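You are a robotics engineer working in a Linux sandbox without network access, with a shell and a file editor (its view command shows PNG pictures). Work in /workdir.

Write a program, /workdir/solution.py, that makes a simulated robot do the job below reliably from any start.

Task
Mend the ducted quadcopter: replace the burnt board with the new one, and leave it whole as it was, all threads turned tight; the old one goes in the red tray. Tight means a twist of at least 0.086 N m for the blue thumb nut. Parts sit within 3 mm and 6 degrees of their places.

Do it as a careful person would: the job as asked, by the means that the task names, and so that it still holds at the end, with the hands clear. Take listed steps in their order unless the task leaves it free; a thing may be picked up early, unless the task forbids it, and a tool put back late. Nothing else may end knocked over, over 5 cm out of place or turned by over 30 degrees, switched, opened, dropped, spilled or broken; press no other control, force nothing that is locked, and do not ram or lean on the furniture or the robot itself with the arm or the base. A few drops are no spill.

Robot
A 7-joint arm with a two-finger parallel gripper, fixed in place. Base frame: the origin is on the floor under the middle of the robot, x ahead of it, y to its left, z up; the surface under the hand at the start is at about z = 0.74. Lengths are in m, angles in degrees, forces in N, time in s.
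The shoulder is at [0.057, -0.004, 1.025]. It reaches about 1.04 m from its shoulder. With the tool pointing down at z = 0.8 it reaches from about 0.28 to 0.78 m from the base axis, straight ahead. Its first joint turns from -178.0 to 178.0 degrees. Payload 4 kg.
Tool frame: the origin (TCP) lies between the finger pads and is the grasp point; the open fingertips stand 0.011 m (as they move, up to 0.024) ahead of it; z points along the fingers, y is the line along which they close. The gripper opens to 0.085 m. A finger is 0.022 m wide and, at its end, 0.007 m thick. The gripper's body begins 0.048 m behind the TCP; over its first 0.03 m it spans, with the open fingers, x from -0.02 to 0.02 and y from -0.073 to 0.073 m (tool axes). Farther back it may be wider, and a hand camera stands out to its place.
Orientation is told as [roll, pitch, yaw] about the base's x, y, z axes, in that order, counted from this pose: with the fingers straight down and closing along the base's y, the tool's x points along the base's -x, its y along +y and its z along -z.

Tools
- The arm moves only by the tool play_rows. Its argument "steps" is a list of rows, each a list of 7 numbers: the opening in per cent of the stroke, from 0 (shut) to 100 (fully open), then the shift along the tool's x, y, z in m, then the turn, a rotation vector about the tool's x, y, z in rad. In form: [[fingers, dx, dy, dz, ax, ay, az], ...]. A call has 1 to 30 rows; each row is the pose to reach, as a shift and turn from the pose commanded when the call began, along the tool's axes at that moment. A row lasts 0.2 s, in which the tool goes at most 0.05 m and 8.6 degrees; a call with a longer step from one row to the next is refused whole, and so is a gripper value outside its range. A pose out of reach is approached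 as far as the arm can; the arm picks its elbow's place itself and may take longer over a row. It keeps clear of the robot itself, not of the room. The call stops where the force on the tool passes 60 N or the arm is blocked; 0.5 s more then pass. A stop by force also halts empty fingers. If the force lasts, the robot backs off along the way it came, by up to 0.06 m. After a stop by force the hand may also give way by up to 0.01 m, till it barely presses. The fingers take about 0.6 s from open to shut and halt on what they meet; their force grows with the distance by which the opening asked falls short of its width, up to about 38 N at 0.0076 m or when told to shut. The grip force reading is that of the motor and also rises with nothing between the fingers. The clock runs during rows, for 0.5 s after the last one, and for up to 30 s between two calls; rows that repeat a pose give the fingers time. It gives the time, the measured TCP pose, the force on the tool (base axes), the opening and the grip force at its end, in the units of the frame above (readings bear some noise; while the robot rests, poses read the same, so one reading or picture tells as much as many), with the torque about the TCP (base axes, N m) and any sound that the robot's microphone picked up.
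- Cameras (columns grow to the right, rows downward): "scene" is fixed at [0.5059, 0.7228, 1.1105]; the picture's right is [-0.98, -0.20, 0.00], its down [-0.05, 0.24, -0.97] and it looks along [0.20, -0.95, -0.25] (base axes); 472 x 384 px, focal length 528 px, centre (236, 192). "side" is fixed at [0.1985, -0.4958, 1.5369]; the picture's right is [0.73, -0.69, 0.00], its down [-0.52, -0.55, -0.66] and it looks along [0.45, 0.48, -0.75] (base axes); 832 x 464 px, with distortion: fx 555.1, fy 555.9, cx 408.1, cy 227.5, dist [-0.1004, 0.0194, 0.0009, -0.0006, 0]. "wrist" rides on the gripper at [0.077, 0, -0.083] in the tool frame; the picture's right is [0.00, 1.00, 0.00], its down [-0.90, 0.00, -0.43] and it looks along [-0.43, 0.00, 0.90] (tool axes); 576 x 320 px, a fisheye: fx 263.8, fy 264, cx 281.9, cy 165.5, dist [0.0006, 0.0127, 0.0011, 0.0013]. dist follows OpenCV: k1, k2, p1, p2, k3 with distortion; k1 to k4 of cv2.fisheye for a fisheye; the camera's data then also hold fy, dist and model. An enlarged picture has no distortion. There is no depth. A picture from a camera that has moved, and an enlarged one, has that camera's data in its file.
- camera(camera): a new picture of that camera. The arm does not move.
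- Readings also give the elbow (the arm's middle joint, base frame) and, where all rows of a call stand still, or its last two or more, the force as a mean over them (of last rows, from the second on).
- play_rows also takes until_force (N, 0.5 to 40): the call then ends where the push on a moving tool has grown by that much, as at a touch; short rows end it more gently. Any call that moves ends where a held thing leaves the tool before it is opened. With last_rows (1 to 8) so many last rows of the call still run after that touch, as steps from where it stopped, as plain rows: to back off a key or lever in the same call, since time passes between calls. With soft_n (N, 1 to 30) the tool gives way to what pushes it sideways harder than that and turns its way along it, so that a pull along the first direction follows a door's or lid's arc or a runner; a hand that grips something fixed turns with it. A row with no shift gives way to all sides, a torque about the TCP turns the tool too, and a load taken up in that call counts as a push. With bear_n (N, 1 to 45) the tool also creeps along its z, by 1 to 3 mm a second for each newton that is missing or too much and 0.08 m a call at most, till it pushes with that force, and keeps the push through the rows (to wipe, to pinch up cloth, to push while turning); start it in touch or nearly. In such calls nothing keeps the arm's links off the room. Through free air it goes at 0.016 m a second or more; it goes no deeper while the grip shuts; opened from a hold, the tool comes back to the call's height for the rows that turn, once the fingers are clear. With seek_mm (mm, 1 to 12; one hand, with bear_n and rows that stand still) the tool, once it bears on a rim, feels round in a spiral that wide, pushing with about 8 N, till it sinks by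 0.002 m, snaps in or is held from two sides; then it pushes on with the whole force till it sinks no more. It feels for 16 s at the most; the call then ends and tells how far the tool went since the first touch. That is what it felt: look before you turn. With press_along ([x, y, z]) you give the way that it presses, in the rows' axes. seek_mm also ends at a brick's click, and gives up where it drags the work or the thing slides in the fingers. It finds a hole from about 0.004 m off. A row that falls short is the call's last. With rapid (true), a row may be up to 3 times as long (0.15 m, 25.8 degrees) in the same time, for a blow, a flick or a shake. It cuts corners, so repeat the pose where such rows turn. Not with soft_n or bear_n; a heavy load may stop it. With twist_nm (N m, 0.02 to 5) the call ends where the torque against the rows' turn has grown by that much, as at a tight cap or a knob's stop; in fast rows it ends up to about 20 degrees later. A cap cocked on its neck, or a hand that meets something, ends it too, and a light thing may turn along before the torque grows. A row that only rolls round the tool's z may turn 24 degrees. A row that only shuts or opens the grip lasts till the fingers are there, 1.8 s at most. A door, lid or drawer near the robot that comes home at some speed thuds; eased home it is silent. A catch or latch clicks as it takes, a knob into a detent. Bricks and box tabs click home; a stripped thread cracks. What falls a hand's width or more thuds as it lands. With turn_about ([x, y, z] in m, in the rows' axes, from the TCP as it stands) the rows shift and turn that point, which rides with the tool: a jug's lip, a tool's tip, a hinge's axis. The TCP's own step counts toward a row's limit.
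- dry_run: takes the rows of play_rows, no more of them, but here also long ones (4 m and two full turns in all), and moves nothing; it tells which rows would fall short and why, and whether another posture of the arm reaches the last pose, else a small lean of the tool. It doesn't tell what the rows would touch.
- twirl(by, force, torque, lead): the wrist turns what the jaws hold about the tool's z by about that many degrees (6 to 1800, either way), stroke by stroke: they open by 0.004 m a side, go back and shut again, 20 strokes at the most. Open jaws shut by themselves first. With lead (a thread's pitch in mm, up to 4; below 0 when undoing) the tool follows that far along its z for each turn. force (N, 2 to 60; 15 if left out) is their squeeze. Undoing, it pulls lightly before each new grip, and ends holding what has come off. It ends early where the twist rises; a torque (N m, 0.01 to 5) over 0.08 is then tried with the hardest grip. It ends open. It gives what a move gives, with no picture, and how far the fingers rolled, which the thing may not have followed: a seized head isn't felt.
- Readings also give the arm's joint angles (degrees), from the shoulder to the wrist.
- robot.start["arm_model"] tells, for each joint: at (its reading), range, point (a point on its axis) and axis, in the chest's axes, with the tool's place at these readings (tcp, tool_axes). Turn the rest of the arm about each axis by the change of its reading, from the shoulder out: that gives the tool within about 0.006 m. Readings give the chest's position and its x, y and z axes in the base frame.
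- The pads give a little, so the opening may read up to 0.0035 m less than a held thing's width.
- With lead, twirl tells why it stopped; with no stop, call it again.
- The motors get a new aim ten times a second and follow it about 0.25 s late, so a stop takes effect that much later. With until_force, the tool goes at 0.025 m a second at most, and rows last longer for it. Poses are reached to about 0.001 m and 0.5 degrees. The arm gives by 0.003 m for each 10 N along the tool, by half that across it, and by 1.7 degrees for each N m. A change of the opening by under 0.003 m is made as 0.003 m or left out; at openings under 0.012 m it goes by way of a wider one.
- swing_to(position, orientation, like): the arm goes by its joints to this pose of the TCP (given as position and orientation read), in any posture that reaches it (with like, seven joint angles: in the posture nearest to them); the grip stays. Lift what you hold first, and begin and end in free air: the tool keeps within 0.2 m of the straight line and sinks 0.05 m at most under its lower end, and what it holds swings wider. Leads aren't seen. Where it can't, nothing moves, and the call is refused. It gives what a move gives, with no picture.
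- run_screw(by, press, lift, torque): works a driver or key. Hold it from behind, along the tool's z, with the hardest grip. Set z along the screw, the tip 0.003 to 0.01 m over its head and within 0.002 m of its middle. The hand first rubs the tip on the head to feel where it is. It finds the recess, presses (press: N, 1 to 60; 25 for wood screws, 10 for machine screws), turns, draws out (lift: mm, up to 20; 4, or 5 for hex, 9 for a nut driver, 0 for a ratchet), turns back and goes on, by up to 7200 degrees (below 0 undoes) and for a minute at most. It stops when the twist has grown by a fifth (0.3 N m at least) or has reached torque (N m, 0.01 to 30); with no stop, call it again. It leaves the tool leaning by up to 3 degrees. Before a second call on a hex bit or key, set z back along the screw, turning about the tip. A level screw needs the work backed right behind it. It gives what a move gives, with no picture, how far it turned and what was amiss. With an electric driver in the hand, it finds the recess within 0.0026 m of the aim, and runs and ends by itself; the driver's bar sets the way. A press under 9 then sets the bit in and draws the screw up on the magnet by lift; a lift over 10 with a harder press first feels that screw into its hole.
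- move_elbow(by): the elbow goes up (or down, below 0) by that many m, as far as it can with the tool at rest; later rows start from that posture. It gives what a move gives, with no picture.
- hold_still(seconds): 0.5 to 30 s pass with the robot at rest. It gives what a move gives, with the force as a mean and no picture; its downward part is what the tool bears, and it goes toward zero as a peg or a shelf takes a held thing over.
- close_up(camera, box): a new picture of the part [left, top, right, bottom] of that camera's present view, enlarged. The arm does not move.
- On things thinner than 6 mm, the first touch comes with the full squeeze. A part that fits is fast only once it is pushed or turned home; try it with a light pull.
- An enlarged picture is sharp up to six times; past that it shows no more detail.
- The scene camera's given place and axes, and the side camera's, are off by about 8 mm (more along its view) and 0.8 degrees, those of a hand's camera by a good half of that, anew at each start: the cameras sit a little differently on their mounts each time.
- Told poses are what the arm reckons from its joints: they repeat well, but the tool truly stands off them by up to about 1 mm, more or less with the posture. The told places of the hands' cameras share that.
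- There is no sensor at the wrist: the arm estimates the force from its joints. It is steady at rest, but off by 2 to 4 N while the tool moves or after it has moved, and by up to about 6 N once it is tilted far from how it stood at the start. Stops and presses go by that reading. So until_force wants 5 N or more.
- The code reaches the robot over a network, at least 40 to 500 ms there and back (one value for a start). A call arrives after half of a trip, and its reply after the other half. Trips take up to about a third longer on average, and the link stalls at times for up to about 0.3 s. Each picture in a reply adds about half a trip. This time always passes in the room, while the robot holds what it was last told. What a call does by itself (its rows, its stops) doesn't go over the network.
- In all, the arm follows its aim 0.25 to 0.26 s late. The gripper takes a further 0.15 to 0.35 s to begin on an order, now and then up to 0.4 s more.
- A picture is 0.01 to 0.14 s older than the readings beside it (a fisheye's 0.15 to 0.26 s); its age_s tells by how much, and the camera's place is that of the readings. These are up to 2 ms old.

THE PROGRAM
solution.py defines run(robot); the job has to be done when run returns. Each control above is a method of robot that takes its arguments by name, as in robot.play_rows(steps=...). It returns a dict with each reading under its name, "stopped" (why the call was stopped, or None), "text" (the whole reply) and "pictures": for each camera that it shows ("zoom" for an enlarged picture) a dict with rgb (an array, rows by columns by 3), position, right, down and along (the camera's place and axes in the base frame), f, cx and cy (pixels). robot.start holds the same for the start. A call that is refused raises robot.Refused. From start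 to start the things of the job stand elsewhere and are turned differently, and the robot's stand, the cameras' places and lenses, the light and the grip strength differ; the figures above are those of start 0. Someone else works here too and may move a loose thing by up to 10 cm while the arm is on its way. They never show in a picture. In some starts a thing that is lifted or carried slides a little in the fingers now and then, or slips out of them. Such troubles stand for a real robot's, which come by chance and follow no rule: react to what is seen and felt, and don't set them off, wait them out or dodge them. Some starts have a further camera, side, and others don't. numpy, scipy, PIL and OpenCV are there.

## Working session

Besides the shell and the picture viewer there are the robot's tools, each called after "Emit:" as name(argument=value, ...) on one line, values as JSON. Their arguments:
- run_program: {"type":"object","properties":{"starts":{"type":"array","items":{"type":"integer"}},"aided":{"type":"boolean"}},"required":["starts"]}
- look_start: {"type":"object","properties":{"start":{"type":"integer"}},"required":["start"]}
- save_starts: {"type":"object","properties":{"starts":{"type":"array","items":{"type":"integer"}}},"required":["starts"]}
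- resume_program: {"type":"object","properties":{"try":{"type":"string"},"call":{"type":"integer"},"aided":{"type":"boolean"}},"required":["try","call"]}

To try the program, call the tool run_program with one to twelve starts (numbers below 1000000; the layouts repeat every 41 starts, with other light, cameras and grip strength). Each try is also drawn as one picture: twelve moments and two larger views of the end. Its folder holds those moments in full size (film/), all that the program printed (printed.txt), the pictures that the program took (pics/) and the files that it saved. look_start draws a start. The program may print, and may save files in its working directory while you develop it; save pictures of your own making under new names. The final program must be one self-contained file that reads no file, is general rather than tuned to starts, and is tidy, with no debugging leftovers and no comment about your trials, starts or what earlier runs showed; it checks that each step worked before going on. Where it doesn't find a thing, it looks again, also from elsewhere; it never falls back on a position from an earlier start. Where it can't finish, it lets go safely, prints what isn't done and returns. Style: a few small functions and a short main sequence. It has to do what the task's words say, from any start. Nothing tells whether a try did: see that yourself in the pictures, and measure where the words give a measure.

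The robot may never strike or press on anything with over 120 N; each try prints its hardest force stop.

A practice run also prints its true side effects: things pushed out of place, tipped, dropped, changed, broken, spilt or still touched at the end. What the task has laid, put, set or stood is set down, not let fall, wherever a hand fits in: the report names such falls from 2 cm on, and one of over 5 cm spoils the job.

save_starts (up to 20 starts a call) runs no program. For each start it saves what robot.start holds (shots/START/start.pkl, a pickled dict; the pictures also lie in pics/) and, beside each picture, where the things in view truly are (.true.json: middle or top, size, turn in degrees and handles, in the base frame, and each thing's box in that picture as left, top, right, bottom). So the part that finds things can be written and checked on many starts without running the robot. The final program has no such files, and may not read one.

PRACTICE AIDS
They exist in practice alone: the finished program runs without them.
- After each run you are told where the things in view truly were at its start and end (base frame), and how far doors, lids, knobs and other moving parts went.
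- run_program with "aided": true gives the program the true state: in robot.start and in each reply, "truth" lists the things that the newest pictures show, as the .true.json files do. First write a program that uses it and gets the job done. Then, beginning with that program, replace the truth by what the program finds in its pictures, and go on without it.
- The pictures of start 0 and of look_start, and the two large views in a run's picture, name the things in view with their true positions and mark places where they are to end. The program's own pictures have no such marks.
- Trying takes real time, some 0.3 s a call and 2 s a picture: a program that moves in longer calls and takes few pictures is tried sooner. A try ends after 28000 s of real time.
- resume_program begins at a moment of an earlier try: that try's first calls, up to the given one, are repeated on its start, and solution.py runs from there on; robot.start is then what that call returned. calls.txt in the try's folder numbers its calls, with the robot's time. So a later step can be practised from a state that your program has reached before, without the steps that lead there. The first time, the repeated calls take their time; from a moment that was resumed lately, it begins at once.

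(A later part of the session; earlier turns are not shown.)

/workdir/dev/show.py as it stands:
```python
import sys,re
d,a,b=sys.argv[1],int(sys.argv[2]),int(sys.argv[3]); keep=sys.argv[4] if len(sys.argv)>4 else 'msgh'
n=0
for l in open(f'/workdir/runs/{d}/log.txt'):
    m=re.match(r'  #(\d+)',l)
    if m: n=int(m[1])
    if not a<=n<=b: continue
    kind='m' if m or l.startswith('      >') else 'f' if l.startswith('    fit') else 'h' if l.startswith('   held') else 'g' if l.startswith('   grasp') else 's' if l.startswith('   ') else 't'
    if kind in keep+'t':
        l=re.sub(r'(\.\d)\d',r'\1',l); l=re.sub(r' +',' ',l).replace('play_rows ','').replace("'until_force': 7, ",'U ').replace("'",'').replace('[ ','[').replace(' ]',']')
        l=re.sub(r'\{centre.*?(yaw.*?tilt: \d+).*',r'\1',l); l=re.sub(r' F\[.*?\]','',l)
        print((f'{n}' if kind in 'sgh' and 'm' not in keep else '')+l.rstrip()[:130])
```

```bash
cd /workdir; cat dev/x5.py; cat dev/build.py; tail -30 solution.py; cat dev/digest.py
```

```text
# ---- random drops during real carries: CFG = {part: (most drops, mm of carry for each)}
CFG = DROP_LIST; TRIES = 14
_move = Arm.move; _R = {}
def _mv(s, goal, step=30, **guard):
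    job = _S['job']; L = norm((goal - s.hand)[:2, 3])
    for name, (most, every) in CFG.items():
        part = getattr(job, name)
        if not (s.holding and part.held is not None and not guard and L > 30 and not part.fallen and _R.get(name, 0) < most): continue
        rng = _R.setdefault('rng', np.random.default_rng(int(abs(job.new.pose[1, 3]) * 1e4)))
        at = rng.exponential(every)
        if at > L: continue
        P = (inv(job.drone) @ between(s.hand, s.joints[-1], goal, at / L) @ part.held)[:3, 3]
        if norm(P[:2]) > 135 + part.radius and name != 'old' and rng.uniform() < 0.6: continue
        _R[name] = _R.get(name, 0) + 1; s.holding = False
        if at > 45: _move(s, between(s.hand, s.joints[-1], goal, (at - 40) / L))
        start, rows, left = s.hand, [], norm((goal - s.hand)[:2, 3]); lead = 2 if at > 45 else int(at / 20)
        for k in range(1, lead + 4):
            c = inv(start) @ pose(*(goal - start)[:3, 3] * min(1, 20 * k / left)) @ start
            rows.append([0 if k <= lead else (part.width + 16) / 0.85, *(c[:3, 3] / 1000 * [1, -1, -1]).tolist(), 0, 0, 0])
        s.call('play_rows', steps=rows); s.robot.hold_still(seconds=1); s.opening = part.width + 16
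        t = [t for c in ('side', 'scene', 'wrist') if c in s.robot.start['pictures'] or c == 'wrist' for t in s.robot.camera(camera=c).get('truth') or [] if t['name'].endswith(part.name)]
        print(f'DROP {name} at', P.round().astype(int).tolist(), '->', t and (numbers(inv(job.drone) @ pose(*1000 * np.array(t[0]['centre'])))[:3].round().astype(int).tolist(), t[0]['tilt']))
        raise Trouble('')
    return _move(s, goal, step, **guard)
Arm.move = _mv
_print0 = print
def print(*a, **k):
    if not (len(a) == 1 and str(a[0]).endswith(': ')): _print0(*a, **k)
"""python3 dev/build.py [clean] [last=STEP] [from=RUN_DIR:STEP] [save=0] [extra=FILE]"""
import sys, base64, zlib, pickle
a = dict(x.split('=', 1) if '=' in x else (x, 1) for x in sys.argv[1:])
src = open('/workdir/dev/core.py').read()
if 'clean' not in a:
    st = first = None
    if 'from' in a:
        d, first = a['from'].split(':'); raw = open(f'{d}/state_{first}.pkl', 'rb').read()
        st = base64.b64encode(zlib.compress(raw)).decode(); print('resume at call', pickle.loads(raw)['calls'])
    src += f"\nSAVE = {a.get('save', 1)}\nSTATE = {st!r}\nFIRST = {first!r}\nLAST = {a.get('last')!r}\n" + open('/workdir/dev/hooks.py').read()
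    if 'extra' in a: src += open(a['extra']).read().replace('DROP_LIST', a.get('drops', '[]'))
open('/workdir/solution.py', 'w').write(src); compile(src, 'solution.py', 'exec')
    except Exception: print(_tb.format_exc())

# ---- random drops during real carries: CFG = {part: (most drops, mm of carry for each)}
CFG = dict(canopy=(6,200),old=(2,150),new=(3,200)); TRIES = 14
_move = Arm.move; _R = {}
def _mv(s, goal, step=30, **guard):
    job = _S['job']; L = norm((goal - s.hand)[:2, 3])
    for name, (most, every) in CFG.items():
        part = getattr(job, name)
        if not (s.holding and part.held is not None and not guard and L > 30 and not part.fallen and _R.get(name, 0) < most): continue
        rng = _R.setdefault('rng', np.random.default_rng(int(abs(job.new.pose[1, 3]) * 1e4)))
        at = rng.exponential(every)
        if at > L: continue
        P = (inv(job.drone) @ between(s.hand, s.joints[-1], goal, at / L) @ part.held)[:3, 3]
        if norm(P[:2]) > 135 + part.radius and name != 'old' and rng.uniform() < 0.6: continue
        _R[name] = _R.get(name, 0) + 1; s.holding = False
        if at > 45: _move(s, between(s.hand, s.joints[-1], goal, (at - 40) / L))
        start, rows, left = s.hand, [], norm((goal - s.hand)[:2, 3]); lead = 2 if at > 45 else int(at / 20)
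        for k in range(1, lead + 4):
            c = inv(start) @ pose(*(goal - start)[:3, 3] * min(1, 20 * k / left)) @ start
            rows.append([0 if k <= lead else (part.width + 16) / 0.85, *(c[:3, 3] / 1000 * [1, -1, -1]).tolist(), 0, 0, 0])
        s.call('play_rows', steps=rows); s.robot.hold_still(seconds=1); s.opening = part.width + 16
        t = [t for c in ('side', 'scene', 'wrist') if c in s.robot.start['pictures'] or c == 'wrist' for t in s.robot.camera(camera=c).get('truth') or [] if t['name'].endswith(part.name)]
        print(f'DROP {name} at', P.round().astype(int).tolist(), '->', t and (numbers(inv(job.drone) @ pose(*1000 * np.array(t[0]['centre'])))[:3].round().astype(int).tolist(), t[0]['tilt']))
        raise Trouble('')
    return _move(s, goal, step, **guard)
Arm.move = _mv
_print0 = print
def print(*a, **k):
    if not (len(a) == 1 and str(a[0]).endswith(': ')): _print0(*a, **k)
import sys,re,glob,numpy as np
def nums(s): return np.array([float(x) for x in re.findall(r'-?\d+\.?\d*',s)])
for d in sorted(glob.glob(f'/workdir/runs/{sys.argv[1]}_*'),key=lambda d:int(d.split('start')[-1])):
    out=[];step='';call='';ns=0
    for l in open(d+'/log.txt'):
        if l.startswith('====='): step=l.split()[1]
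        elif l.startswith('  #'): call=l.split()[0]; last=l
        elif l.startswith('   held'):
            a,b=map(nums,l.split('was')); e=a-b; e[3:]=(e[3:]+180)%360-180
            if abs(e).max()>float(sys.argv[2] if len(sys.argv)>2 else 1.3): out.append(f'{step} {call} held change {np.round(e,1)}')
        elif 'NOT seen' in l: ns+=1
        elif 'left the tool' in l or 'out of reach' in l or 'blocked' in l: out.append(f'{step} {last[:110].strip()} {l.strip()[:60]}')
        elif not l.startswith(' ') and 'mended' not in l: out.append(f'{call} '+l.strip()[:150])
    print(d.split('/')[-1],'notseen',ns); print(''.join('    '+o+'\n' for o in out[:14]),end='')
```

Emit:
run_program(starts=[42,43,46,49,52,85,88,91], aided=true)

```text
start 42: the program ran to its end; ended at 483 s after 197 calls; force stops 0; side effects: none; picture: runs/029_start42/film.png
truly, at the start (base frame, m): new board middle [0.668, 0.173, 0.744], turned 16.0 degrees; orange canopy middle [0.663, 0.035, 0.802], turned -90.0 degrees; blue thumb nut middle [0.722, 0.035, 0.797], turned -90.0 degrees; red tray top [0.62, -0.215, 0.743], turned -90.0 degrees; red tray middle [0.62, -0.215, 0.752], turned -90.0 degrees
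truly, at the end (base frame, m): new board middle [0.661, 0.035, 0.791], turned -90.0 degrees; orange canopy middle [0.663, 0.035, 0.802], turned -90.0 degrees; blue thumb nut middle [0.53, -0.074, 0.748], turned 82.0 degrees; burnt board middle [0.618, -0.215, 0.748], turned -90.0 degrees; red tray top [0.62, -0.215, 0.743], turned -90.0 degrees; antistatic pad middle [0.61, 0.255, 0.744], turned -90.0 degrees; red tray middle [0.62, -0.215, 0.752], turned -90.0 degrees
[#40] remove_nut: the part slipped out of the fingers
[#123] DROP new at [4, 79, 17] -> ([2, 66, 2], 0)
[#168] DROP canopy at [-42, 1, 17] -> ([-33, 0, 22], 7)
[#197] The quadcopter is mended.

start 43: the program ran to its end; ended at 804 s after 339 calls; force stops 0; side effects: none; picture: runs/029_start43/film.png
truly, at the start (base frame, m): new board middle [0.604, 0.169, 0.744], turned 60.0 degrees; orange canopy middle [0.663, 0.035, 0.802], turned -90.0 degrees; blue thumb nut middle [0.722, 0.035, 0.797], turned -90.0 degrees; red tray top [0.62, -0.215, 0.743], turned -90.0 degrees; red tray middle [0.62, -0.215, 0.752], turned -90.0 degrees
truly, at the end (base frame, m): new board middle [0.66, 0.034, 0.791], turned -90.0 degrees; orange canopy middle [0.663, 0.035, 0.802], turned -90.0 degrees; blue thumb nut middle [0.531, -0.077, 0.747], turned -99.0 degrees; burnt board middle [0.62, -0.215, 0.748], turned -90.0 degrees; red tray top [0.62, -0.215, 0.743], turned -90.0 degrees; antistatic pad middle [0.61, 0.255, 0.744], turned -90.0 degrees; red tray middle [0.62, -0.215, 0.752], turned -90.0 degrees
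[#83] DROP old at [4, -74, 17] -> ([-7, -102, -42], 180)
[#176] DROP old at [-83, 28, 18] -> ([-128, 16, -42], 180)
[#339] The quadcopter is mended.

start 46: the program ran to its end; ended at 1760 s after 1227 calls; force stops 0; side effects: none; picture: runs/029_start46/film.png
truly, at the start (base frame, m): new board middle [0.727, 0.192, 0.744], turned 152.0 degrees; orange canopy middle [0.663, -0.015, 0.802], turned -90.0 degrees; blue thumb nut middle [0.722, -0.015, 0.797], turned -90.0 degrees; red tray top [0.62, -0.265, 0.743], turned -90.0 degrees; red tray middle [0.62, -0.265, 0.752], turned -90.0 degrees
truly, at the end (base frame, m): new board middle [0.554, -0.016, 0.744], turned -93.0 degrees; orange canopy middle [0.441, -0.018, 0.755], turned -93.0 degrees; blue thumb nut middle [0.532, -0.126, 0.747], turned -106.0 degrees; burnt board middle [0.626, -0.251, 0.748], turned -103.0 degrees; red tray top [0.62, -0.265, 0.743], turned -90.0 degrees; antistatic pad middle [0.61, 0.205, 0.744], turned -90.0 degrees; red tray middle [0.62, -0.265, 0.752], turned -90.0 degrees; leaflet middle [0.934, -0.111, 0.873], turned -94.0 degrees
[#64] DROP canopy at [-83, -1, 16] -> ([-110, 2, 2], 31)
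[#86] DROP canopy at [-184, 0, 28] -> ([-189, 1, -31], 0)
[#124] DROP old at [-11, -179, -9] -> ([-16, -164, -42], 0)
[#145] DROP old at [-27, -210, 17] -> ([-36, -235, -38], 0)
[#158] fit_new_board: the part slipped out of the fingers
[#179] DROP new at [2, 117, 17] -> []
[#282] DROP new at [-121, 0, 16] -> ([-106, 0, -42], 0)
[#374] fit_new_board: the new board cannot be gripped
[#459] fit_new_board: the new board cannot be gripped
[#544] fit_new_board: the new board cannot be gripped
[#629] fit_new_board: the new board cannot be gripped
[#714] fit_new_board: the new board cannot be gripped
[#799] fit_new_board: the new board cannot be gripped
[#884] fit_new_board: the new board cannot be gripped
[#969] fit_new_board: the new board cannot be gripped
[#1054] fit_new_board: the new board cannot be gripped
[#1139] fit_new_board: the new board cannot be gripped
[#1224] fit_new_board: the new board cannot be gripped
[#1227] Not done: fit_new_board, fit_canopy

start 49: the program ran to its end; ended at 594 s after 274 calls; force stops 0; side effects: none; picture: runs/029_start49/film.png
truly, at the start (base frame, m): new board middle [0.675, 0.066, 0.744], turned 148.0 degrees; orange canopy middle [0.713, -0.065, 0.802], turned -90.0 degrees; blue thumb nut middle [0.772, -0.065, 0.797], turned -90.0 degrees; red tray top [0.67, -0.315, 0.743], turned -90.0 degrees; antistatic pad middle [0.66, 0.155, 0.744], turned -90.0 degrees
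truly, at the end (base frame, m): orange canopy middle [0.714, -0.066, 0.802], turned -90.0 degrees; blue thumb nut middle [0.577, -0.174, 0.748], turned 75.0 degrees; burnt board middle [0.669, -0.315, 0.748], turned 180.0 degrees; red tray top [0.67, -0.315, 0.743], turned -90.0 degrees; antistatic pad middle [0.66, 0.155, 0.744], turned -90.0 degrees; red tray middle [0.67, -0.315, 0.752], turned -90.0 degrees
[#42] remove_nut: the part slipped out of the fingers
[#88] DROP canopy at [-125, -1, 17] -> ([-149, -5, -31], 0)
[#127] DROP old at [-7, -165, -9] -> ([-17, -166, -42], 0)
[#188] fit_canopy: the part slipped out of the fingers
[#209] DROP canopy at [-141, -1, 17] -> ([-139, 1, -7], 23)
[#239] DROP canopy at [-28, -1, 17] -> ([-15, -1, 24], 1)
[#274] The quadcopter is mended.

start 52: the program ran to its end; ended at 650 s after 264 calls; force stops 0; side effects: none; picture: runs/029_start52/film.png
truly, at the start (base frame, m): new board middle [0.771, 0.08, 0.744], turned 130.0 degrees; orange canopy middle [0.663, -0.065, 0.802], turned -90.0 degrees; blue thumb nut middle [0.722, -0.065, 0.797], turned -90.0 degrees; red tray top [0.62, -0.315, 0.743], turned -90.0 degrees; antistatic pad middle [0.61, 0.155, 0.744], turned -90.0 degrees
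truly, at the end (base frame, m): orange canopy middle [0.663, -0.065, 0.802], turned -90.0 degrees; blue thumb nut middle [0.529, -0.174, 0.748], turned -108.0 degrees; burnt board middle [0.619, -0.315, 0.748], turned 180.0 degrees; red tray top [0.62, -0.315, 0.743], turned -90.0 degrees; antistatic pad middle [0.61, 0.155, 0.744], turned -90.0 degrees; red tray middle [0.62, -0.315, 0.752], turned -90.0 degrees
[#41] remove_nut: the part slipped out of the fingers
[#77] DROP canopy at [-103, -2, 17] -> ([-162, 8, -32], 0)
[#115] DROP old at [1, -131, 17] -> ([6, -145, -27], 90)
[#146] remove_old_board: the part slipped out of the fingers
[#170] DROP old at [-204, 196, 17] -> ([-191, 176, -43], 0)
[#236] DROP canopy at [-14, 0, 17] -> ([2, 0, 15], 0)
[#264] The quadcopter is mended.

start 85: the program ran to its end; ended at 757 s after 374 calls; force stops 0; side effects: none; picture: runs/029_start85/film.png
truly, at the start (base frame, m): new board middle [0.649, 0.015, 0.744], turned 149.0 degrees; orange canopy middle [0.613, -0.115, 0.802], turned -90.0 degrees; blue thumb nut middle [0.672, -0.115, 0.797], turned -90.0 degrees; red tray top [0.57, -0.365, 0.743], turned -90.0 degrees; red tray middle [0.57, -0.365, 0.752], turned -90.0 degrees
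truly, at the end (base frame, m): orange canopy middle [0.613, -0.115, 0.802], turned -90.0 degrees; blue thumb nut middle [0.48, -0.223, 0.747], turned -140.0 degrees; burnt board middle [0.569, -0.364, 0.748], turned -90.0 degrees; red tray top [0.57, -0.365, 0.743], turned -90.0 degrees; antistatic pad middle [0.56, 0.105, 0.744], turned -90.0 degrees; leaflet middle [0.826, -0.119, 0.873], turned -87.0 degrees; red tray middle [0.57, -0.365, 0.752], turned -90.0 degrees
[#63] DROP canopy at [-89, -3, 17] -> ([-120, 4, -1], 29)
[#84] DROP canopy at [-142, 2, 43] -> ([-147, 1, -32], 0)
[#133] DROP old at [-7, -160, -8] -> []
[#233] DROP old at [-162, -75, 17] -> ([-163, -106, -43], 0)
[#298] DROP canopy at [-171, 108, 17] -> ([-163, 82, -32], 0)
[#321] DROP canopy at [-92, -3, 17] -> ([-71, -8, 17], 9)
[#342] DROP canopy at [-44, -5, 25] -> ([-22, -8, 22], 7)
[#374] The quadcopter is mended.

start 88: the program ran to its end; ended at 1164 s after 726 calls; force stops 0; side effects: none; picture: runs/029_start88/film.png
truly, at the start (base frame, m): new board middle [0.728, -0.05, 0.744], turned 176.0 degrees; orange canopy middle [0.613, 0.035, 0.802], turned -90.0 degrees; blue thumb nut middle [0.672, 0.035, 0.797], turned -90.0 degrees; red tray top [0.57, -0.215, 0.743], turned -90.0 degrees; red tray middle [0.57, -0.215, 0.752], turned -90.0 degrees
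truly, at the end (base frame, m): new board middle [0.609, 0.035, 0.791], turned -90.0 degrees; orange canopy middle [0.466, 0.038, 0.753], turned 90.0 degrees; blue thumb nut middle [0.481, -0.075, 0.747], turned -120.0 degrees; burnt board middle [0.57, -0.215, 0.748], turned -90.0 degrees; red tray top [0.57, -0.215, 0.743], turned -90.0 degrees; antistatic pad middle [0.56, 0.255, 0.744], turned -90.0 degrees; red tray middle [0.57, -0.215, 0.752], turned -90.0 degrees
[#65] DROP canopy at [-110, 1, 16] -> ([-146, -2, -7], 22)
[#103] DROP old at [-10, -175, -9] -> ([-1, -154, -42], 180)
[#119] remove_old_board: the part slipped out of the fingers
[#207] DROP old at [-135, 134, 17] -> ([-146, 103, -42], 0)
[#272] DROP canopy at [-221, 1, 18] -> ([-216, 1, -30], 0)
[#296] fit_canopy: the canopy does not go into its place
[#322] DROP canopy at [-180, 0, 17] -> ([-180, -14, -31], 0)
[#343] DROP canopy at [-163, 1, 18] -> ([-146, -1, -7], 21)
[#364] DROP canopy at [-142, 1, 17] -> ([-150, 54, -27], 167)
[#487] fit_canopy: the canopy cannot be gripped
[#517] DROP canopy at [-204, 25, 19] -> ([-202, 10, -33], 175)
[#536] fit_canopy: the canopy does not go into its place
[#574] fit_canopy: the canopy does not go into its place
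[#610] fit_canopy: the arm fell short of its goal
[#612] fit_canopy: the arm fell short of its goal
[#651] fit_canopy: the canopy does not go into its place
[#659] fit_canopy: the part slipped out of the fingers
[#718] fit_canopy: the canopy does not go into its place
[#719] let_go: the part slipped out of the fingers
[#726] Not done: fit_canopy

start 91: the program ran to its end; ended at 538 s after 258 calls; force stops 0; side effects: none; picture: runs/029_start91/film.png
truly, at the start (base frame, m): new board middle [0.572, 0.017, 0.75], turned -155.0 degrees; orange canopy middle [0.663, -0.115, 0.802], turned -90.0 degrees; blue thumb nut middle [0.722, -0.115, 0.797], turned -90.0 degrees; red tray top [0.62, -0.365, 0.743], turned -90.0 degrees; antistatic pad middle [0.599, 0.063, 0.744], turned -104.0 degrees
truly, at the end (base frame, m): orange canopy middle [0.663, -0.115, 0.802], turned -90.0 degrees; blue thumb nut middle [0.529, -0.225, 0.747], turned -116.0 degrees; burnt board middle [0.618, -0.364, 0.748], turned 180.0 degrees; red tray top [0.62, -0.365, 0.743], turned -90.0 degrees; antistatic pad middle [0.599, 0.063, 0.744], turned -104.0 degrees; red tray middle [0.62, -0.365, 0.752], turned -90.0 degrees
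[#80] DROP old at [1, -127, 17] -> ([-5, -148, -42], 0)
[#154] DROP canopy at [-168, -1, 17] -> ([-149, -17, -31], 0)
[#176] DROP canopy at [-118, -3, 18] -> ([-108, -2, 2], 31)
[#203] DROP canopy at [-99, -1, 57] -> ([-150, 3, -31], 0)
[#232] DROP canopy at [-15, -1, 17] -> ([3, 0, 16], 0)
[#258] The quadcopter is mended.
```

```bash
cd /workdir; python3 dev/show.py 029_start42 33 48 | cut -c1-190; python3 dev/show.py 029_start49 38 46 | cut -c1-190;  python3 dev/show.py 029_start52 38 45 | cut -c1-190
```

```text
 #33 t195 twirl {by: -1440, lead: -0.8, force: 35} -> [62.1 0.1 34.9 0. -0.5 179.9] w27.5 g0 j[-7, 64, -32, 47, 29, 75, 164]
 > fingers rolled: -720.0
 > strokes: 5
 #34 t263 twirl {by: -1440, lead: -0.8, force: 35} -> [62.4 0.2 41.6 0.6 -0.6 170.2] w16.7 g31 j[-6, 64, -29, 46, 27, 76, 155]
 > fingers rolled: -710.0
 > strokes: 5
 > stopped: it has come off its thread and is still held
 #35 t265 {n: 4, g: 0} -> [62.3 0.2 41.4 0.6 -0.6 170.2] w16.7 g32 j[-6, 64, -29, 46, 27, 76, 155]
 #36 t266 {n: 6, g: 0} -> [62.5 0.8 57.7 0.6 -0.6 170.2] w16.7 g32 j[-6, 63, -30, 45, 27, 78, 156]
 held [0.1 -0.0 -29.1 -0.0 -0.0 0.] was [0. 0. -29.9 0. 0. 0.]
 #38 t268 {n: 1, g: 0} -> [62.5 0.7 65.7 0.6 -0.6 170.2] w16.7 g32 j[-6, 62, -30, 44, 27, 79, 156]
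 #39 t270 {n: 7, g: 0} -> [-140.0 -0.1 67.3 0.6 -0.5 170.2] w16.7 g32 j[-17, 38, -33, 98, 26, 52, 143]
 #40 t274 {n: 22, g: 0} -> [-128.7 -88.5 65.4 0.3 -0.1 25.4] w0.0 g25 j[-3, 35, 6, 97, -5, 48, 36]
 > heard: thud
 > stopped in row 20: the held thing left the tool; the commanded pose is now the measured one
remove_nut: the part slipped out of the fingers
 #41 t276 {n: 4, g: 8} -> [-128.5 -88.2 65.7 0.2 -0.1 25.5] w7.9 g0 j[-3, 35, 6, 97, -4, 48, 36]
 #42 t276 {n: 1, g: 8} -> [-128.5 -88.2 68.0 0.2 -0.1 25.5] w7.9 g0 j[-3, 34, 6, 97, -4, 49, 36]
 nut NOT seen rest0 yaw: -29.0, tilt: 90
 #45 t279 {n: 8, g: 8} -> [-60.3 -3.0 253.8 0.1 -15. 2.8] w7.9 g0 j[10, 22, 10, 83, -5, 61, 4]
 nut NOT seen rest0 yaw: -29.0, tilt: 90
 nut NOT seen rest0 yaw: -29.0, tilt: 90
 nut NOT seen rest0 yaw: -29.0, tilt: 90
 nut NOT seen rest0 yaw: -29.0, tilt: 90
 #38 t273 {n: 6, g: 0} -> [62.2 -0.6 59.0 -0.2 0.1 150.7] w18.1 g36 j[-7, 73, -15, 18, 14, 90, 154]
 held [0.7 0.0 -30.2 0. 0.0 0.] was [0. 0. -29.9 0. 0. 0.]
 #40 t274 {n: 1, g: 0} -> [62.0 -0.8 67.4 -0.2 0.1 150.7] w18.1 g37 j[-7, 73, -15, 16, 14, 92, 154]
 #41 t276 {n: 7, g: 0} -> [-139.2 -0.7 67.5 -0.3 0.2 150.6] w18.1 g37 j[-18, 40, -18, 88, 14, 54, 147]
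 #42 t279 {n: 22, g: 0} -> [-131.6 -59.1 67.2 0. 0. 59.8] w0.0 g29 j[-10, 41, 6, 84, -5, 55, 77]
 > heard: thud
 > stopped in row 13: the held thing left the tool; the commanded pose is now the measured one
remove_nut: the part slipped out of the fingers
 #43 t281 {n: 4, g: 8} -> [-131.7 -59.0 67.1 0. 0. 59.9] w8.0 g0 j[-10, 41, 6, 84, -5, 55, 77]
 #44 t282 {n: 1, g: 8} -> [-131.8 -58.9 68.0 0. 0. 59.9] w8.0 g0 j[-10, 41, 6, 84, -5, 55, 77]
 nut NOT seen rest0 yaw: 15.0, tilt: 90
 nut NOT seen rest0 yaw: 15.0, tilt: 90
 #39 t285 {n: 1, g: 0} -> [62.2 0.1 66.0 0.2 -0.4 169.8] w18.0 g35 j[-15, 63, -30, 44, 27, 79, 164]
 #40 t288 {n: 7, g: 0} -> [-139.5 -0.3 66.7 0.2 -0.4 169.7] w17.2 g35 j[-30, 39, -34, 98, 26, 52, 155]
 #41 t290 {n: 22, g: 0} -> [-134.8 -24.5 66.5 0.2 -0.2 126.6] w0.0 g28 j[-26, 37, -23, 96, 18, 51, 122]
 > heard: thud
 > stopped in row 7: the held thing left the tool; the commanded pose is now the measured one
remove_nut: the part slipped out of the fingers
 #42 t291 {n: 4, g: 8} -> [-134.6 -24.5 66.3 0.2 -0.3 126.6] w7.9 g0 j[-26, 37, -23, 96, 18, 51, 122]
 #43 t292 {n: 1, g: 8} -> [-134.4 -24.4 68.6 0.2 -0.3 126.6] w7.9 g0 j[-26, 37, -23, 96, 17, 51, 122]
 nut seen rest2 [507.5 -86.3 739.9 0. 0. -156.6] yaw: 113.0, tilt: 90
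 grasp nut [0. 0. 25.7 0. 0. 0.] clear 19.1 reach 258.4 twist -147
```

```bash
cd /workdir; cat dev/hooks.py; cat dev/show.py
```

```text
# ================= development hooks =================
import pickle as _pk, time as _tm, traceback as _tb
from PIL import Image as _Im
_LOG = open('log.txt', 'w', buffering=1); _print = print
def print(*a, **k):
    k.pop('file', None); _print(*a, file=_LOG, **k)
    if a and isinstance(a[0], str) and not a[0].startswith((' ', '=')): _print(f"[#{_S['calls']}]", *a)
np.set_printoptions(precision=2, suppress=True, linewidth=170)
_S = dict(n=0, calls=0, truth=None, job=None, views=[], clock=0)
def _rel(T):
    j = _S['job']
    return numbers(T if j is None or j.drone is None else inv(j.drone) @ T)
class _Proxy:
    def __init__(s, r): s.r = r; s.start = r.start; s.Refused = r.Refused
    def __getattr__(s, name):
        def f(**k):
            r = getattr(s.r, name)(**k); _S['calls'] += 1
            if r.get('truth'): _S['truth'] = r['truth']
            if 'position' in r:
                H = pose(*1000 * np.array(r['position']), *r['orientation']) @ pose(yaw=180)
                ex = {a: b for a, b in k.items() if a not in ('steps', 'position', 'orientation', 'like')}
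                if 'steps' in k: ex['n'] = len(k['steps']); ex['g'] = round(k['steps'][0][0] * .85)
                print(f"  #{_S['calls']} t{r['clock']:.0f} {name} {ex} -> {_rel(H)} F{r['force']} w{r['grip_width']*1000:.1f} g{r['gripper_force']:.0f} j{[round(a) for a in r['joint angles']]}")
                known = ('clock','position','orientation','force','wrist_torque','grip_width','gripper_force','joint','elbow','chest','mean force')
                for l in r['text'].split('\n'):
                    if l and not l.startswith(known): print('      >', l[:200])
            else:
                _S['n'] = _S['calls']
            return r
        return f
_View_init = View.__init__
def _vi(s, picture, hand, mount):
    _View_init(s, picture, hand, mount); s.n = _S['n']
    if SAVE: _pk.dump(dict(picture={k: v for k, v in picture.items() if k != 'rgb'}, jpg=cv2.imencode('.png', picture['rgb'])[1], hand=hand, mount=mount, truth=_S['truth'], drone=None if _S['job'] is None else _S['job'].drone), open(f'v{s.n:03d}.pkl', 'wb'))
View.__init__ = _vi
_fit = fit
def fit(view, shape, guess, *a):
    T, q = _fit(view, shape, guess, *a)
    found, misses = view.edges(shape, T, 0.6); m = misses(T)
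    print(f"    fit v{view.n} n{len(shape.points)} q{q:.2f} {[round(float(found[shape.groups==g].mean()),2) for g in sorted(set(shape.groups))]} res{np.median(abs(m)) if len(m) else 0:.3f} at {_rel(T)} moved {numbers(inv(guess) @ T)}")
    if SAVE and q >= getattr(view, 'best', 0):
        view.best = q; im = view.lens['rgb'].copy()
        for p, o in zip(view.pixels(shape.silhouette(T, view.camera[:3, 3])[0]), found):
            if abs(p).max() < 5000: cv2.circle(im, (int(round(p[0])), int(round(p[1]))), 1, (0, 255, 0) if o else (255, 0, 255), -1)
        _Im.fromarray(im).save(f'o{view.n:03d}.jpg', quality=88)
    return T, q
_recognise = recognise
def recognise(view, part, *a, **k):
    ok = _recognise(view, part, *a, **k)
    t = [t for t in _S['truth'] or [] if t['name'].endswith(part.name)]
    print(f"   {part.name} {'seen' if ok else 'NOT seen'} rest{part.fallen}", numbers(part.pose) if ok else '', {k: t[0].get(k) for k in ('centre', 'top', 'yaw', 'tilt', 'foot_top_z') if k in t[0]} if t else '')
    return ok
_check_grip = check_grip
def check_grip(job, part):
    b = part.held; ok = _check_grip(job, part); print('   held', numbers(part.held), 'was', numbers(b), '' if ok else 'NOT seen'); return ok
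_calibrate = calibrate
def calibrate(job):
    m = job.arm.mount; _calibrate(job); print('   mount change', numbers(inv(m) @ job.arm.mount), 'drone', numbers(job.drone))
_choose = choose_grasp
def choose_grasp(job, part, ways, sh):
    t, g = _choose(job, part, ways, sh); h = part.pose @ g
    print('   grasp', part.name, numbers(g), 'clear %.1f reach %.1f twist %.0f' % (clearance(job, part, placed(h, hand_points(part.width + 8))), spare_reach(job.aloft(h)), twist(h)))
    return t, g
_Job_init = Job.__init__
def _ji(s, robot):
    _Job_init(s, robot); _S['job'] = s
    if STATE:
        import base64, zlib
        st = _pk.loads(zlib.decompress(base64.b64decode(STATE))); s.arm.mount = st['mount']; s.drone = st['drone']; s.bare = st['bare']; s.arm.opening = st['opening']; _S['calls'] = st['calls']
        for k, v in st['parts'].items(): getattr(s, k).pose = v
        s.arm.lens = dict(st['lens'], rgb=np.zeros((320, 576, 3), np.uint8))
Job.__init__ = _ji
_persist = persist
def persist(job, step):
    print('=====', step.__name__, 'after call', _S['calls'], 'cpu %.0f' % _tm.process_time())
    _pk.dump(dict(mount=job.arm.mount, drone=job.drone, bare=job.bare, opening=job.arm.opening, calls=_S['calls'], lens={k: v for k, v in job.arm.lens.items() if k != 'rgb'},
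                  parts={k: getattr(job, k).pose for k in ('old', 'new', 'canopy', 'nut', 'tray')}), open(f'state_{step.__name__}.pkl', 'wb'))
    return _persist(job, step)
_run = run
def run(robot):
    names = [s.__name__ for s in STEPS]
    STEPS[:] = STEPS[names.index(FIRST) if FIRST else 0: names.index(LAST) + 1 if LAST else None]
    p = _Proxy(robot)
    if STATE and 'wrist' not in robot.start.get('pictures', {}):
        p.start = dict(robot.start, pictures=dict(wrist=dict(position=[0, 0, 0], right=[1, 0, 0], down=[0, 1, 0], along=[0, 0, 1])))
    try: _run(p)
    except Exception: print(_tb.format_exc())
import sys,re
d,a,b=sys.argv[1],int(sys.argv[2]),int(sys.argv[3]); keep=sys.argv[4] if len(sys.argv)>4 else 'msgh'
n=0
for l in open(f'/workdir/runs/{d}/log.txt'):
    m=re.match(r'  #(\d+)',l)
    if m: n=int(m[1])
    if not a<=n<=b: continue
    kind='m' if m or l.startswith('      >') else 'f' if l.startswith('    fit') else 'h' if l.startswith('   held') else 'g' if l.startswith('   grasp') else 's' if l.startswith('   ') else 't'
    if kind in keep+'t':
        l=re.sub(r'(\.\d)\d',r'\1',l); l=re.sub(r' +',' ',l).replace('play_rows ','').replace("'until_force': 7, ",'U ').replace("'",'').replace('[ ','[').replace(' ]',']')
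        l=re.sub(r'\{centre.*?(yaw.*?tilt: \d+).*',r'\1',l); l=re.sub(r' F\[.*?\]','',l)
        print((f'{n}' if kind in 'sgh' and 'm' not in keep else '')+l.rstrip()[:130])
```

```bash
cd /workdir; python3 dev/show.py 029_start46 283 375 msgh | cut -c1-150 | head -70
```

```text
 #283 t631 {n: 4, g: 63} -> [-80.6 -0.8 39.3 0.4 -0.2 89.1] w63.7 g0 j[-31, 56, -56, 87, 49, 65, 54]
 #284 t632 {n: 1, g: 63} -> [-79.8 -0.9 68.1 0.4 -0.2 89.1] w63.7 g0 j[-32, 54, -58, 85, 47, 68, 56]
 #285 t633 {n: 2, g: 63} -> [-80.5 -1.5 128.3 0.3 -0.2 89.1] w63.7 g0 j[-32, 49, -60, 81, 42, 75, 60]
 #286 t636 {n: 13, g: 63} -> [-199.7 3.6 253.9 0.1 -15.1 -2.4] w63.7 g0 j[-53, 8, -56, 105, 9, 56, -8]
 #287 t638 swing_to {} -> [-199.8 3.9 253.7 0. -15. -2.1] w63.7 g0 j[-29, 5, -28, 106, 3, 55, -2]
 #288 t639 {n: 1, g: 63} -> [-199.8 3.9 253.5 0.1 -15. -2.1] w63.7 g0 j[-29, 5, -28, 106, 3, 55, -2]
 new board seen rest0 [554.2 -15.3 739.4 0. 0. -2.0] yaw: -93.0, tilt: 0
 grasp new board [-17.5 0. 24.9 0. -9. 0.] clear 7.4 reach 299.3 twist -0
 #291 t642 {n: 7, g: 63} -> [-137.9 1.5 68.4 -0.1 -9. -2.5] w63.7 g0 j[-15, 30, -18, 108, 17, 34, -16]
 #292 t644 {n: 4, g: 48} -> [-138.1 2.4 68.4 -0.1 -9. -2.5] w47.5 g0 j[-15, 30, -18, 108, 17, 34, -16]
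 new board seen rest0 [554.0 -15.5 739.5 0. 0. -2.0] yaw: -93.0, tilt: 0
 #294 t647 {U n: 13, g: 48} -> [-128.3 1.6 6.6 -0.1 -8.9 -2.5] w47.5 g0 j[-11, 38, -14, 110, 20, 26, -18]
 new board NOT seen rest0 yaw: -93.0, tilt: 0
 new board NOT seen rest0 yaw: -93.0, tilt: 0
 grasp new board [-17.5 0. 24.9 0. -9. 0.] clear 7.6 reach 299.5 twist -0
 #297 t649 {n: 3, g: 48} -> [-138.1 1.7 68.9 -0.1 -9. -2.5] w47.5 g0 j[-14, 30, -18, 108, 16, 34, -15]
 #298 t651 {n: 4, g: 48} -> [-138.2 1.9 68.3 -0.1 -8.9 -2.5] w47.5 g0 j[-14, 30, -18, 108, 16, 34, -15]
 new board seen rest0 [553.8 -15.5 739.5 0. 0. -2.0] yaw: -93.0, tilt: 0
 #300 t654 {U n: 13, g: 48} -> [-128.4 2.3 6.9 -0.1 -8.9 -2.5] w47.5 g0 j[-11, 38, -13, 110, 19, 26, -18]
 new board NOT seen rest0 yaw: -93.0, tilt: 0
 new board NOT seen rest0 yaw: -93.0, tilt: 0
 grasp new board [-17.5 0. 24.9 0. -9. 0.] clear 7.8 reach 299.6 twist -1
 #303 t656 {n: 3, g: 48} -> [-138.2 2.6 68.5 -0.1 -9. -2.6] w47.5 g0 j[-15, 30, -19, 108, 18, 35, -16]
 #304 t658 {n: 4, g: 48} -> [-138.1 2.7 68. -0.1 -8.9 -2.5] w47.5 g0 j[-15, 31, -19, 108, 18, 35, -16]
 new board seen rest0 [553.9 -15.4 739.2 0. 0. -2.0] yaw: -93.0, tilt: 0
 #306 t661 {U n: 13, g: 48} -> [-127.1 1.7 6.6 0.1 -9.3 -2.5] w47.5 g0 j[-12, 38, -14, 110, 21, 25, -19]
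 new board NOT seen rest0 yaw: -93.0, tilt: 0
 new board NOT seen rest0 yaw: -93.0, tilt: 0
 grasp new board [-17.5 0. 24.9 0. -9. 0.] clear 7.7 reach 299.6 twist -1
 #309 t663 {n: 3, g: 48} -> [-137.2 1.6 68.8 0.1 -9.4 -2.5] w47.5 g0 j[-15, 30, -18, 109, 17, 34, -16]
 #310 t665 {n: 4, g: 48} -> [-137.3 2.1 68.2 0.1 -9.3 -2.5] w47.5 g0 j[-15, 30, -18, 109, 17, 34, -16]
 new board seen rest0 [554.0 -15.5 739.3 0. 0. -2.0] yaw: -93.0, tilt: 0
 #312 t668 {U n: 13, g: 48} -> [-128.8 1.6 6.1 -0.1 -8.9 -2.5] w47.5 g0 j[-11, 38, -14, 110, 20, 26, -19]
 new board NOT seen rest0 yaw: -93.0, tilt: 0
 new board NOT seen rest0 yaw: -93.0, tilt: 0
 grasp new board [-17.5 0. 24.9 0. -9. 0.] clear 7.6 reach 299.5 twist -0
 #315 t670 {n: 3, g: 48} -> [-138.0 2.4 69.2 -0.1 -9. -2.5] w47.5 g0 j[-14, 30, -18, 108, 16, 34, -15]
 #316 t672 {n: 4, g: 48} -> [-138.0 2.0 68.4 -0.1 -8.9 -2.5] w47.5 g0 j[-14, 30, -18, 108, 16, 35, -15]
 new board seen rest0 [553.9 -15.7 739.3 0. 0. -2.1] yaw: -93.0, tilt: 0
 #318 t675 {U n: 13, g: 48} -> [-128.4 1.5 6.7 -0.1 -8.8 -2.5] w47.5 g0 j[-11, 38, -13, 110, 20, 26, -18]
 new board NOT seen rest0 yaw: -93.0, tilt: 0
 new board NOT seen rest0 yaw: -93.0, tilt: 0
 grasp new board [-17.5 0. 24.9 0. -9. 0.] clear 7.7 reach 299.6 twist -1
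 #321 t678 {n: 3, g: 48} -> [-138.1 2.6 68.6 0.3 -9. -2.4] w47.5 g0 j[-16, 30, -19, 108, 17, 34, -16]
 #322 t679 {n: 4, g: 48} -> [-138.1 2.6 68.3 0.4 -9. -2.5] w47.5 g0 j[-16, 31, -19, 108, 17, 34, -16]
 new board seen rest0 [554.0 -15.5 739.5 0. 0. -2.0] yaw: -93.0, tilt: 0
 #324 t682 {U n: 13, g: 48} -> [-127.8 1.6 6.9 -0.1 -9.1 -2.4] w47.5 g0 j[-12, 38, -14, 110, 21, 26, -19]
 new board NOT seen rest0 yaw: -93.0, tilt: 0
 new board NOT seen rest0 yaw: -93.0, tilt: 0
 grasp new board [-17.5 0. 24.9 0. -9. 0.] clear 7.5 reach 299.4 twist -1
 #327 t685 {n: 3, g: 48} -> [-138.3 1.9 68.7 -0.1 -9.2 -2.4] w47.5 g0 j[-15, 30, -18, 109, 17, 34, -16]
 #328 t686 {n: 4, g: 48} -> [-137.9 2.2 67.9 -0.1 -9.1 -2.4] w47.5 g0 j[-15, 30, -18, 109, 17, 34, -16]
 new board seen rest0 [554.2 -15.5 739.5 0. 0. -2.0] yaw: -93.0, tilt: 0
 #330 t690 {U n: 13, g: 48} -> [-127.9 1.4 7.1 -0.1 -9.1 -2.4] w47.5 g0 j[-11, 38, -14, 110, 20, 25, -18]
 new board NOT seen rest0 yaw: -93.0, tilt: 0
 new board NOT seen rest0 yaw: -93.0, tilt: 0
 grasp new board [-17.5 0. 24.9 0. -9. 0.] clear 7.4 reach 299.3 twist -0
 #333 t692 {n: 3, g: 48} -> [-137.2 2.6 68. -0.1 -9.2 -2.5] w47.5 g0 j[-15, 31, -19, 108, 18, 34, -17]
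 #334 t693 {n: 4, g: 48} -> [-137.1 2.6 67.6 -0.1 -9.1 -2.5] w47.5 g0 j[-15, 31, -19, 108, 18, 34, -17]
 new board seen rest0 [553.9 -15.5 739.1 0. 0. -2.1] yaw: -93.0, tilt: 0
 #336 t696 {U n: 13, g: 48} -> [-128.7 1.4 7. 0. -9.1 -2.4] w47.5 g0 j[-12, 38, -14, 110, 21, 25, -19]
 new board NOT seen rest0 yaw: -93.0, tilt: 0
 new board NOT seen rest0 yaw: -93.0, tilt: 0
 grasp new board [-17.5 0. 24.9 0. -9. 0.] clear 7.6 reach 299.6 twist -1
 #339 t698 {n: 3, g: 48} -> [-138.0 1.6 68.5 0.1 -8.7 -2.5] w47.5 g0 j[-15, 31, -19, 108, 17, 35, -16]
 #340 t700 {n: 4, g: 48} -> [-138.1 1.7 68. 0.1 -8.6 -2.5] w47.5 g0 j[-15, 31, -19, 108, 17, 35, -16]
 new board seen rest0 [553.9 -15.7 739.5 0. 0. -2.1] yaw: -93.0, tilt: 0
 #342 t703 {U n: 13, g: 48} -> [-128.0 1.8 6.5 -0.1 -9.2 -2.4] w47.5 g0 j[-11, 38, -14, 110, 21, 25, -19]
 new board NOT seen rest0 yaw: -93.0, tilt: 0
 new board NOT seen rest0 yaw: -93.0, tilt: 0
```

```bash
cd /workdir; cat dev/x4.py; cat dev/ed.py; python3 dev/show.py 029_start88 364 490 sg | cut -c1-150 | head -20
```

```text
# ---- tumble trials: drop a part at the drone's rim again and again
CFG = DROP_LIST
def _truth(job, part):
    t = [t for c in ('side', 'scene', 'wrist') if c in job.arm.robot.start['pictures'] or c == 'wrist'
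         for t in job.arm.robot.camera(camera=c).get('truth') or [] if t['name'].endswith(part.name)]
    return t[0] if t else None
def _drop(job, part, rng):
    arm = job.arm
    a = rng.uniform(*CFG.get('angles', (50, 180))); d = np.array([np.cos(np.radians(a)), np.sin(np.radians(a))])
    rim = max(r for r in range(20, 140) if norm(r * d - DUCTS, axis=1).min() < 47 + 10 or r < 30 or (abs(r * d[1]) < 26 and r < 85))
    at = rim + rng.uniform(*CFG.get('range', (-4, 14)))
    start = job.drone @ pose(*d * (at + 8 + 40), CRUISE, yaw=rng.uniform(-80, 80))
    if 'path' in CFG:
        A, B = np.array(CFG['path'], float); at = rng.uniform(); P = A + at * (B - A); d = unit(B - A) * rng.choice([-1, 1]); a, rim, at = d[0], P.round(), at * 100
        start = job.drone @ pose(*P + 48 * d, CRUISE, yaw=-heading(part.held) * (part is job.canopy))
    job.travel(start); start, rows = arm.hand, []
    for k in range(1, 6):
        c = inv(start) @ pose(*job.drone[:3, :2] @ (-d * 20 * k)) @ start
        rows.append([0 if k < 3 else (part.width + 20) / 0.85, *(c[:3, 3] / 1000 * [1, -1, -1]).tolist(), 0, 0, 0])
    arm.holding = False; arm.call('play_rows', steps=rows); arm.robot.hold_still(seconds=1)
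    t = _truth(job, part) or dict(centre=[0, 0, 0], yaw=0, tilt=999)
    print(f'DROP a={a:.0f} rim={rim} at={at:.0f}:', t and (numbers(inv(job.drone) @ pose(*1000 * np.array(t['centre'])))[:3].round().tolist(), t['yaw'], t['tilt']))
    if t['tilt'] > 15:
        for H in (lookout(bearing(job.drone), 600), lookout(bearing(job.drone), 480)) * CFG.get('look', 0):
            _h = arm.hand; job.travel(H); arm.picture(); look(arm, np.zeros(3), pose(*1000 * np.array(t['centre'][:2]), job.table) if t['tilt'] < 999 else _h, part.radius + 35); job.travel(_h)
    arm.opening = 0; arm.grip(0); let_go(job)
    return t
def trials(job):
    part = getattr(job, CFG.get('part', 'new')); rng = np.random.default_rng(int(abs(job.new.pose[1, 3]) * 1000) + CFG.get('seed', 0)); odd = 0
    def take(job): take_for_fitting(job, part)
    def drop(job):
        take(job); _S['t'] = _drop(job, part, rng)
    for k in range(CFG.get('n', 6)):
        _persist(job, drop); _persist(job, recover)
        odd += _S['t']['tilt'] > 15
        if odd >= CFG.get('odd', 2): break
    _persist(job, lambda job: (take(job), park(job, part)))
_persist_outer = persist
def persist(job, step):
    return step(job) if step is trials else _persist_outer(job, step)
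STEPS[CFG.get('after', 1):] = [trials]
TRIES = CFG.get('tries', 8)
class Ed:
    def __init__(s,f='/workdir/dev/core.py'): s.f=f; s.s=open(f).read()
    def rep(s,a,b,n=1):
        assert s.s.count(a)==n,(s.s.count(a),a); s.s=s.s.replace(a,b)
    def cut(s,start,end,new):
        i=s.s.index(start); j=s.s.index(end,i) if end else len(s.s); s.s=s.s[:i]+new+s.s[j:]
    def save(s): compile(s.s,s.f,'exec'); open(s.f,'w').write(s.s)
366 canopy NOT seen rest0 yaw: 76.0, tilt: 167
366 canopy NOT seen rest0 yaw: 76.0, tilt: 167
366 canopy NOT seen rest0 yaw: 76.0, tilt: 167
371 canopy NOT seen rest0 yaw: 76.0, tilt: 167
371 canopy NOT seen rest0 yaw: 76.0, tilt: 167
371 canopy NOT seen rest0 yaw: 76.0, tilt: 167
371 canopy NOT seen rest0 yaw: 76.0, tilt: 167
377 canopy seen rest0 [454.0 90.1 745.0 -2.6 4.0 164.5] yaw: 76.0, tilt: 167
377 grasp canopy [0. 0. 24.9 0. 0. 180.] clear 37.6 reach 341.2 twist -27
381 canopy seen rest0 [453.6 89.4 745.1 0. 0. 165.5] yaw: 76.0, tilt: 167
383 canopy NOT seen rest0 yaw: 76.0, tilt: 167
383 canopy seen rest0 [447.5 91.5 735.0 0.8 -5.4 165.7] yaw: 76.0, tilt: 167
383 grasp canopy [0. 0. 26.2 0. 0. 180.] clear 36.6 reach 276.7 twist -26
388 canopy seen rest0 [449.4 90.1 739.5 1.2 -3.1 166.3] yaw: 76.0, tilt: 167
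390 canopy NOT seen rest0 yaw: 76.0, tilt: 167
390 canopy seen rest0 [450.7 90.2 739.1 0.2 -5.5 165.3] yaw: 76.0, tilt: 167
390 grasp canopy [0. 0. 24.9 0. 0. 180.] clear 39.5 reach 275.5 twist -26
395 canopy seen rest0 [448.4 90.8 737.2 1.5 -3.5 166.3] yaw: 76.0, tilt: 167
397 canopy NOT seen rest0 yaw: 76.0, tilt: 167
397 canopy seen rest0 [447.9 90.7 740.2 0.0 -2.6 165.4] yaw: 76.0, tilt: 167
```

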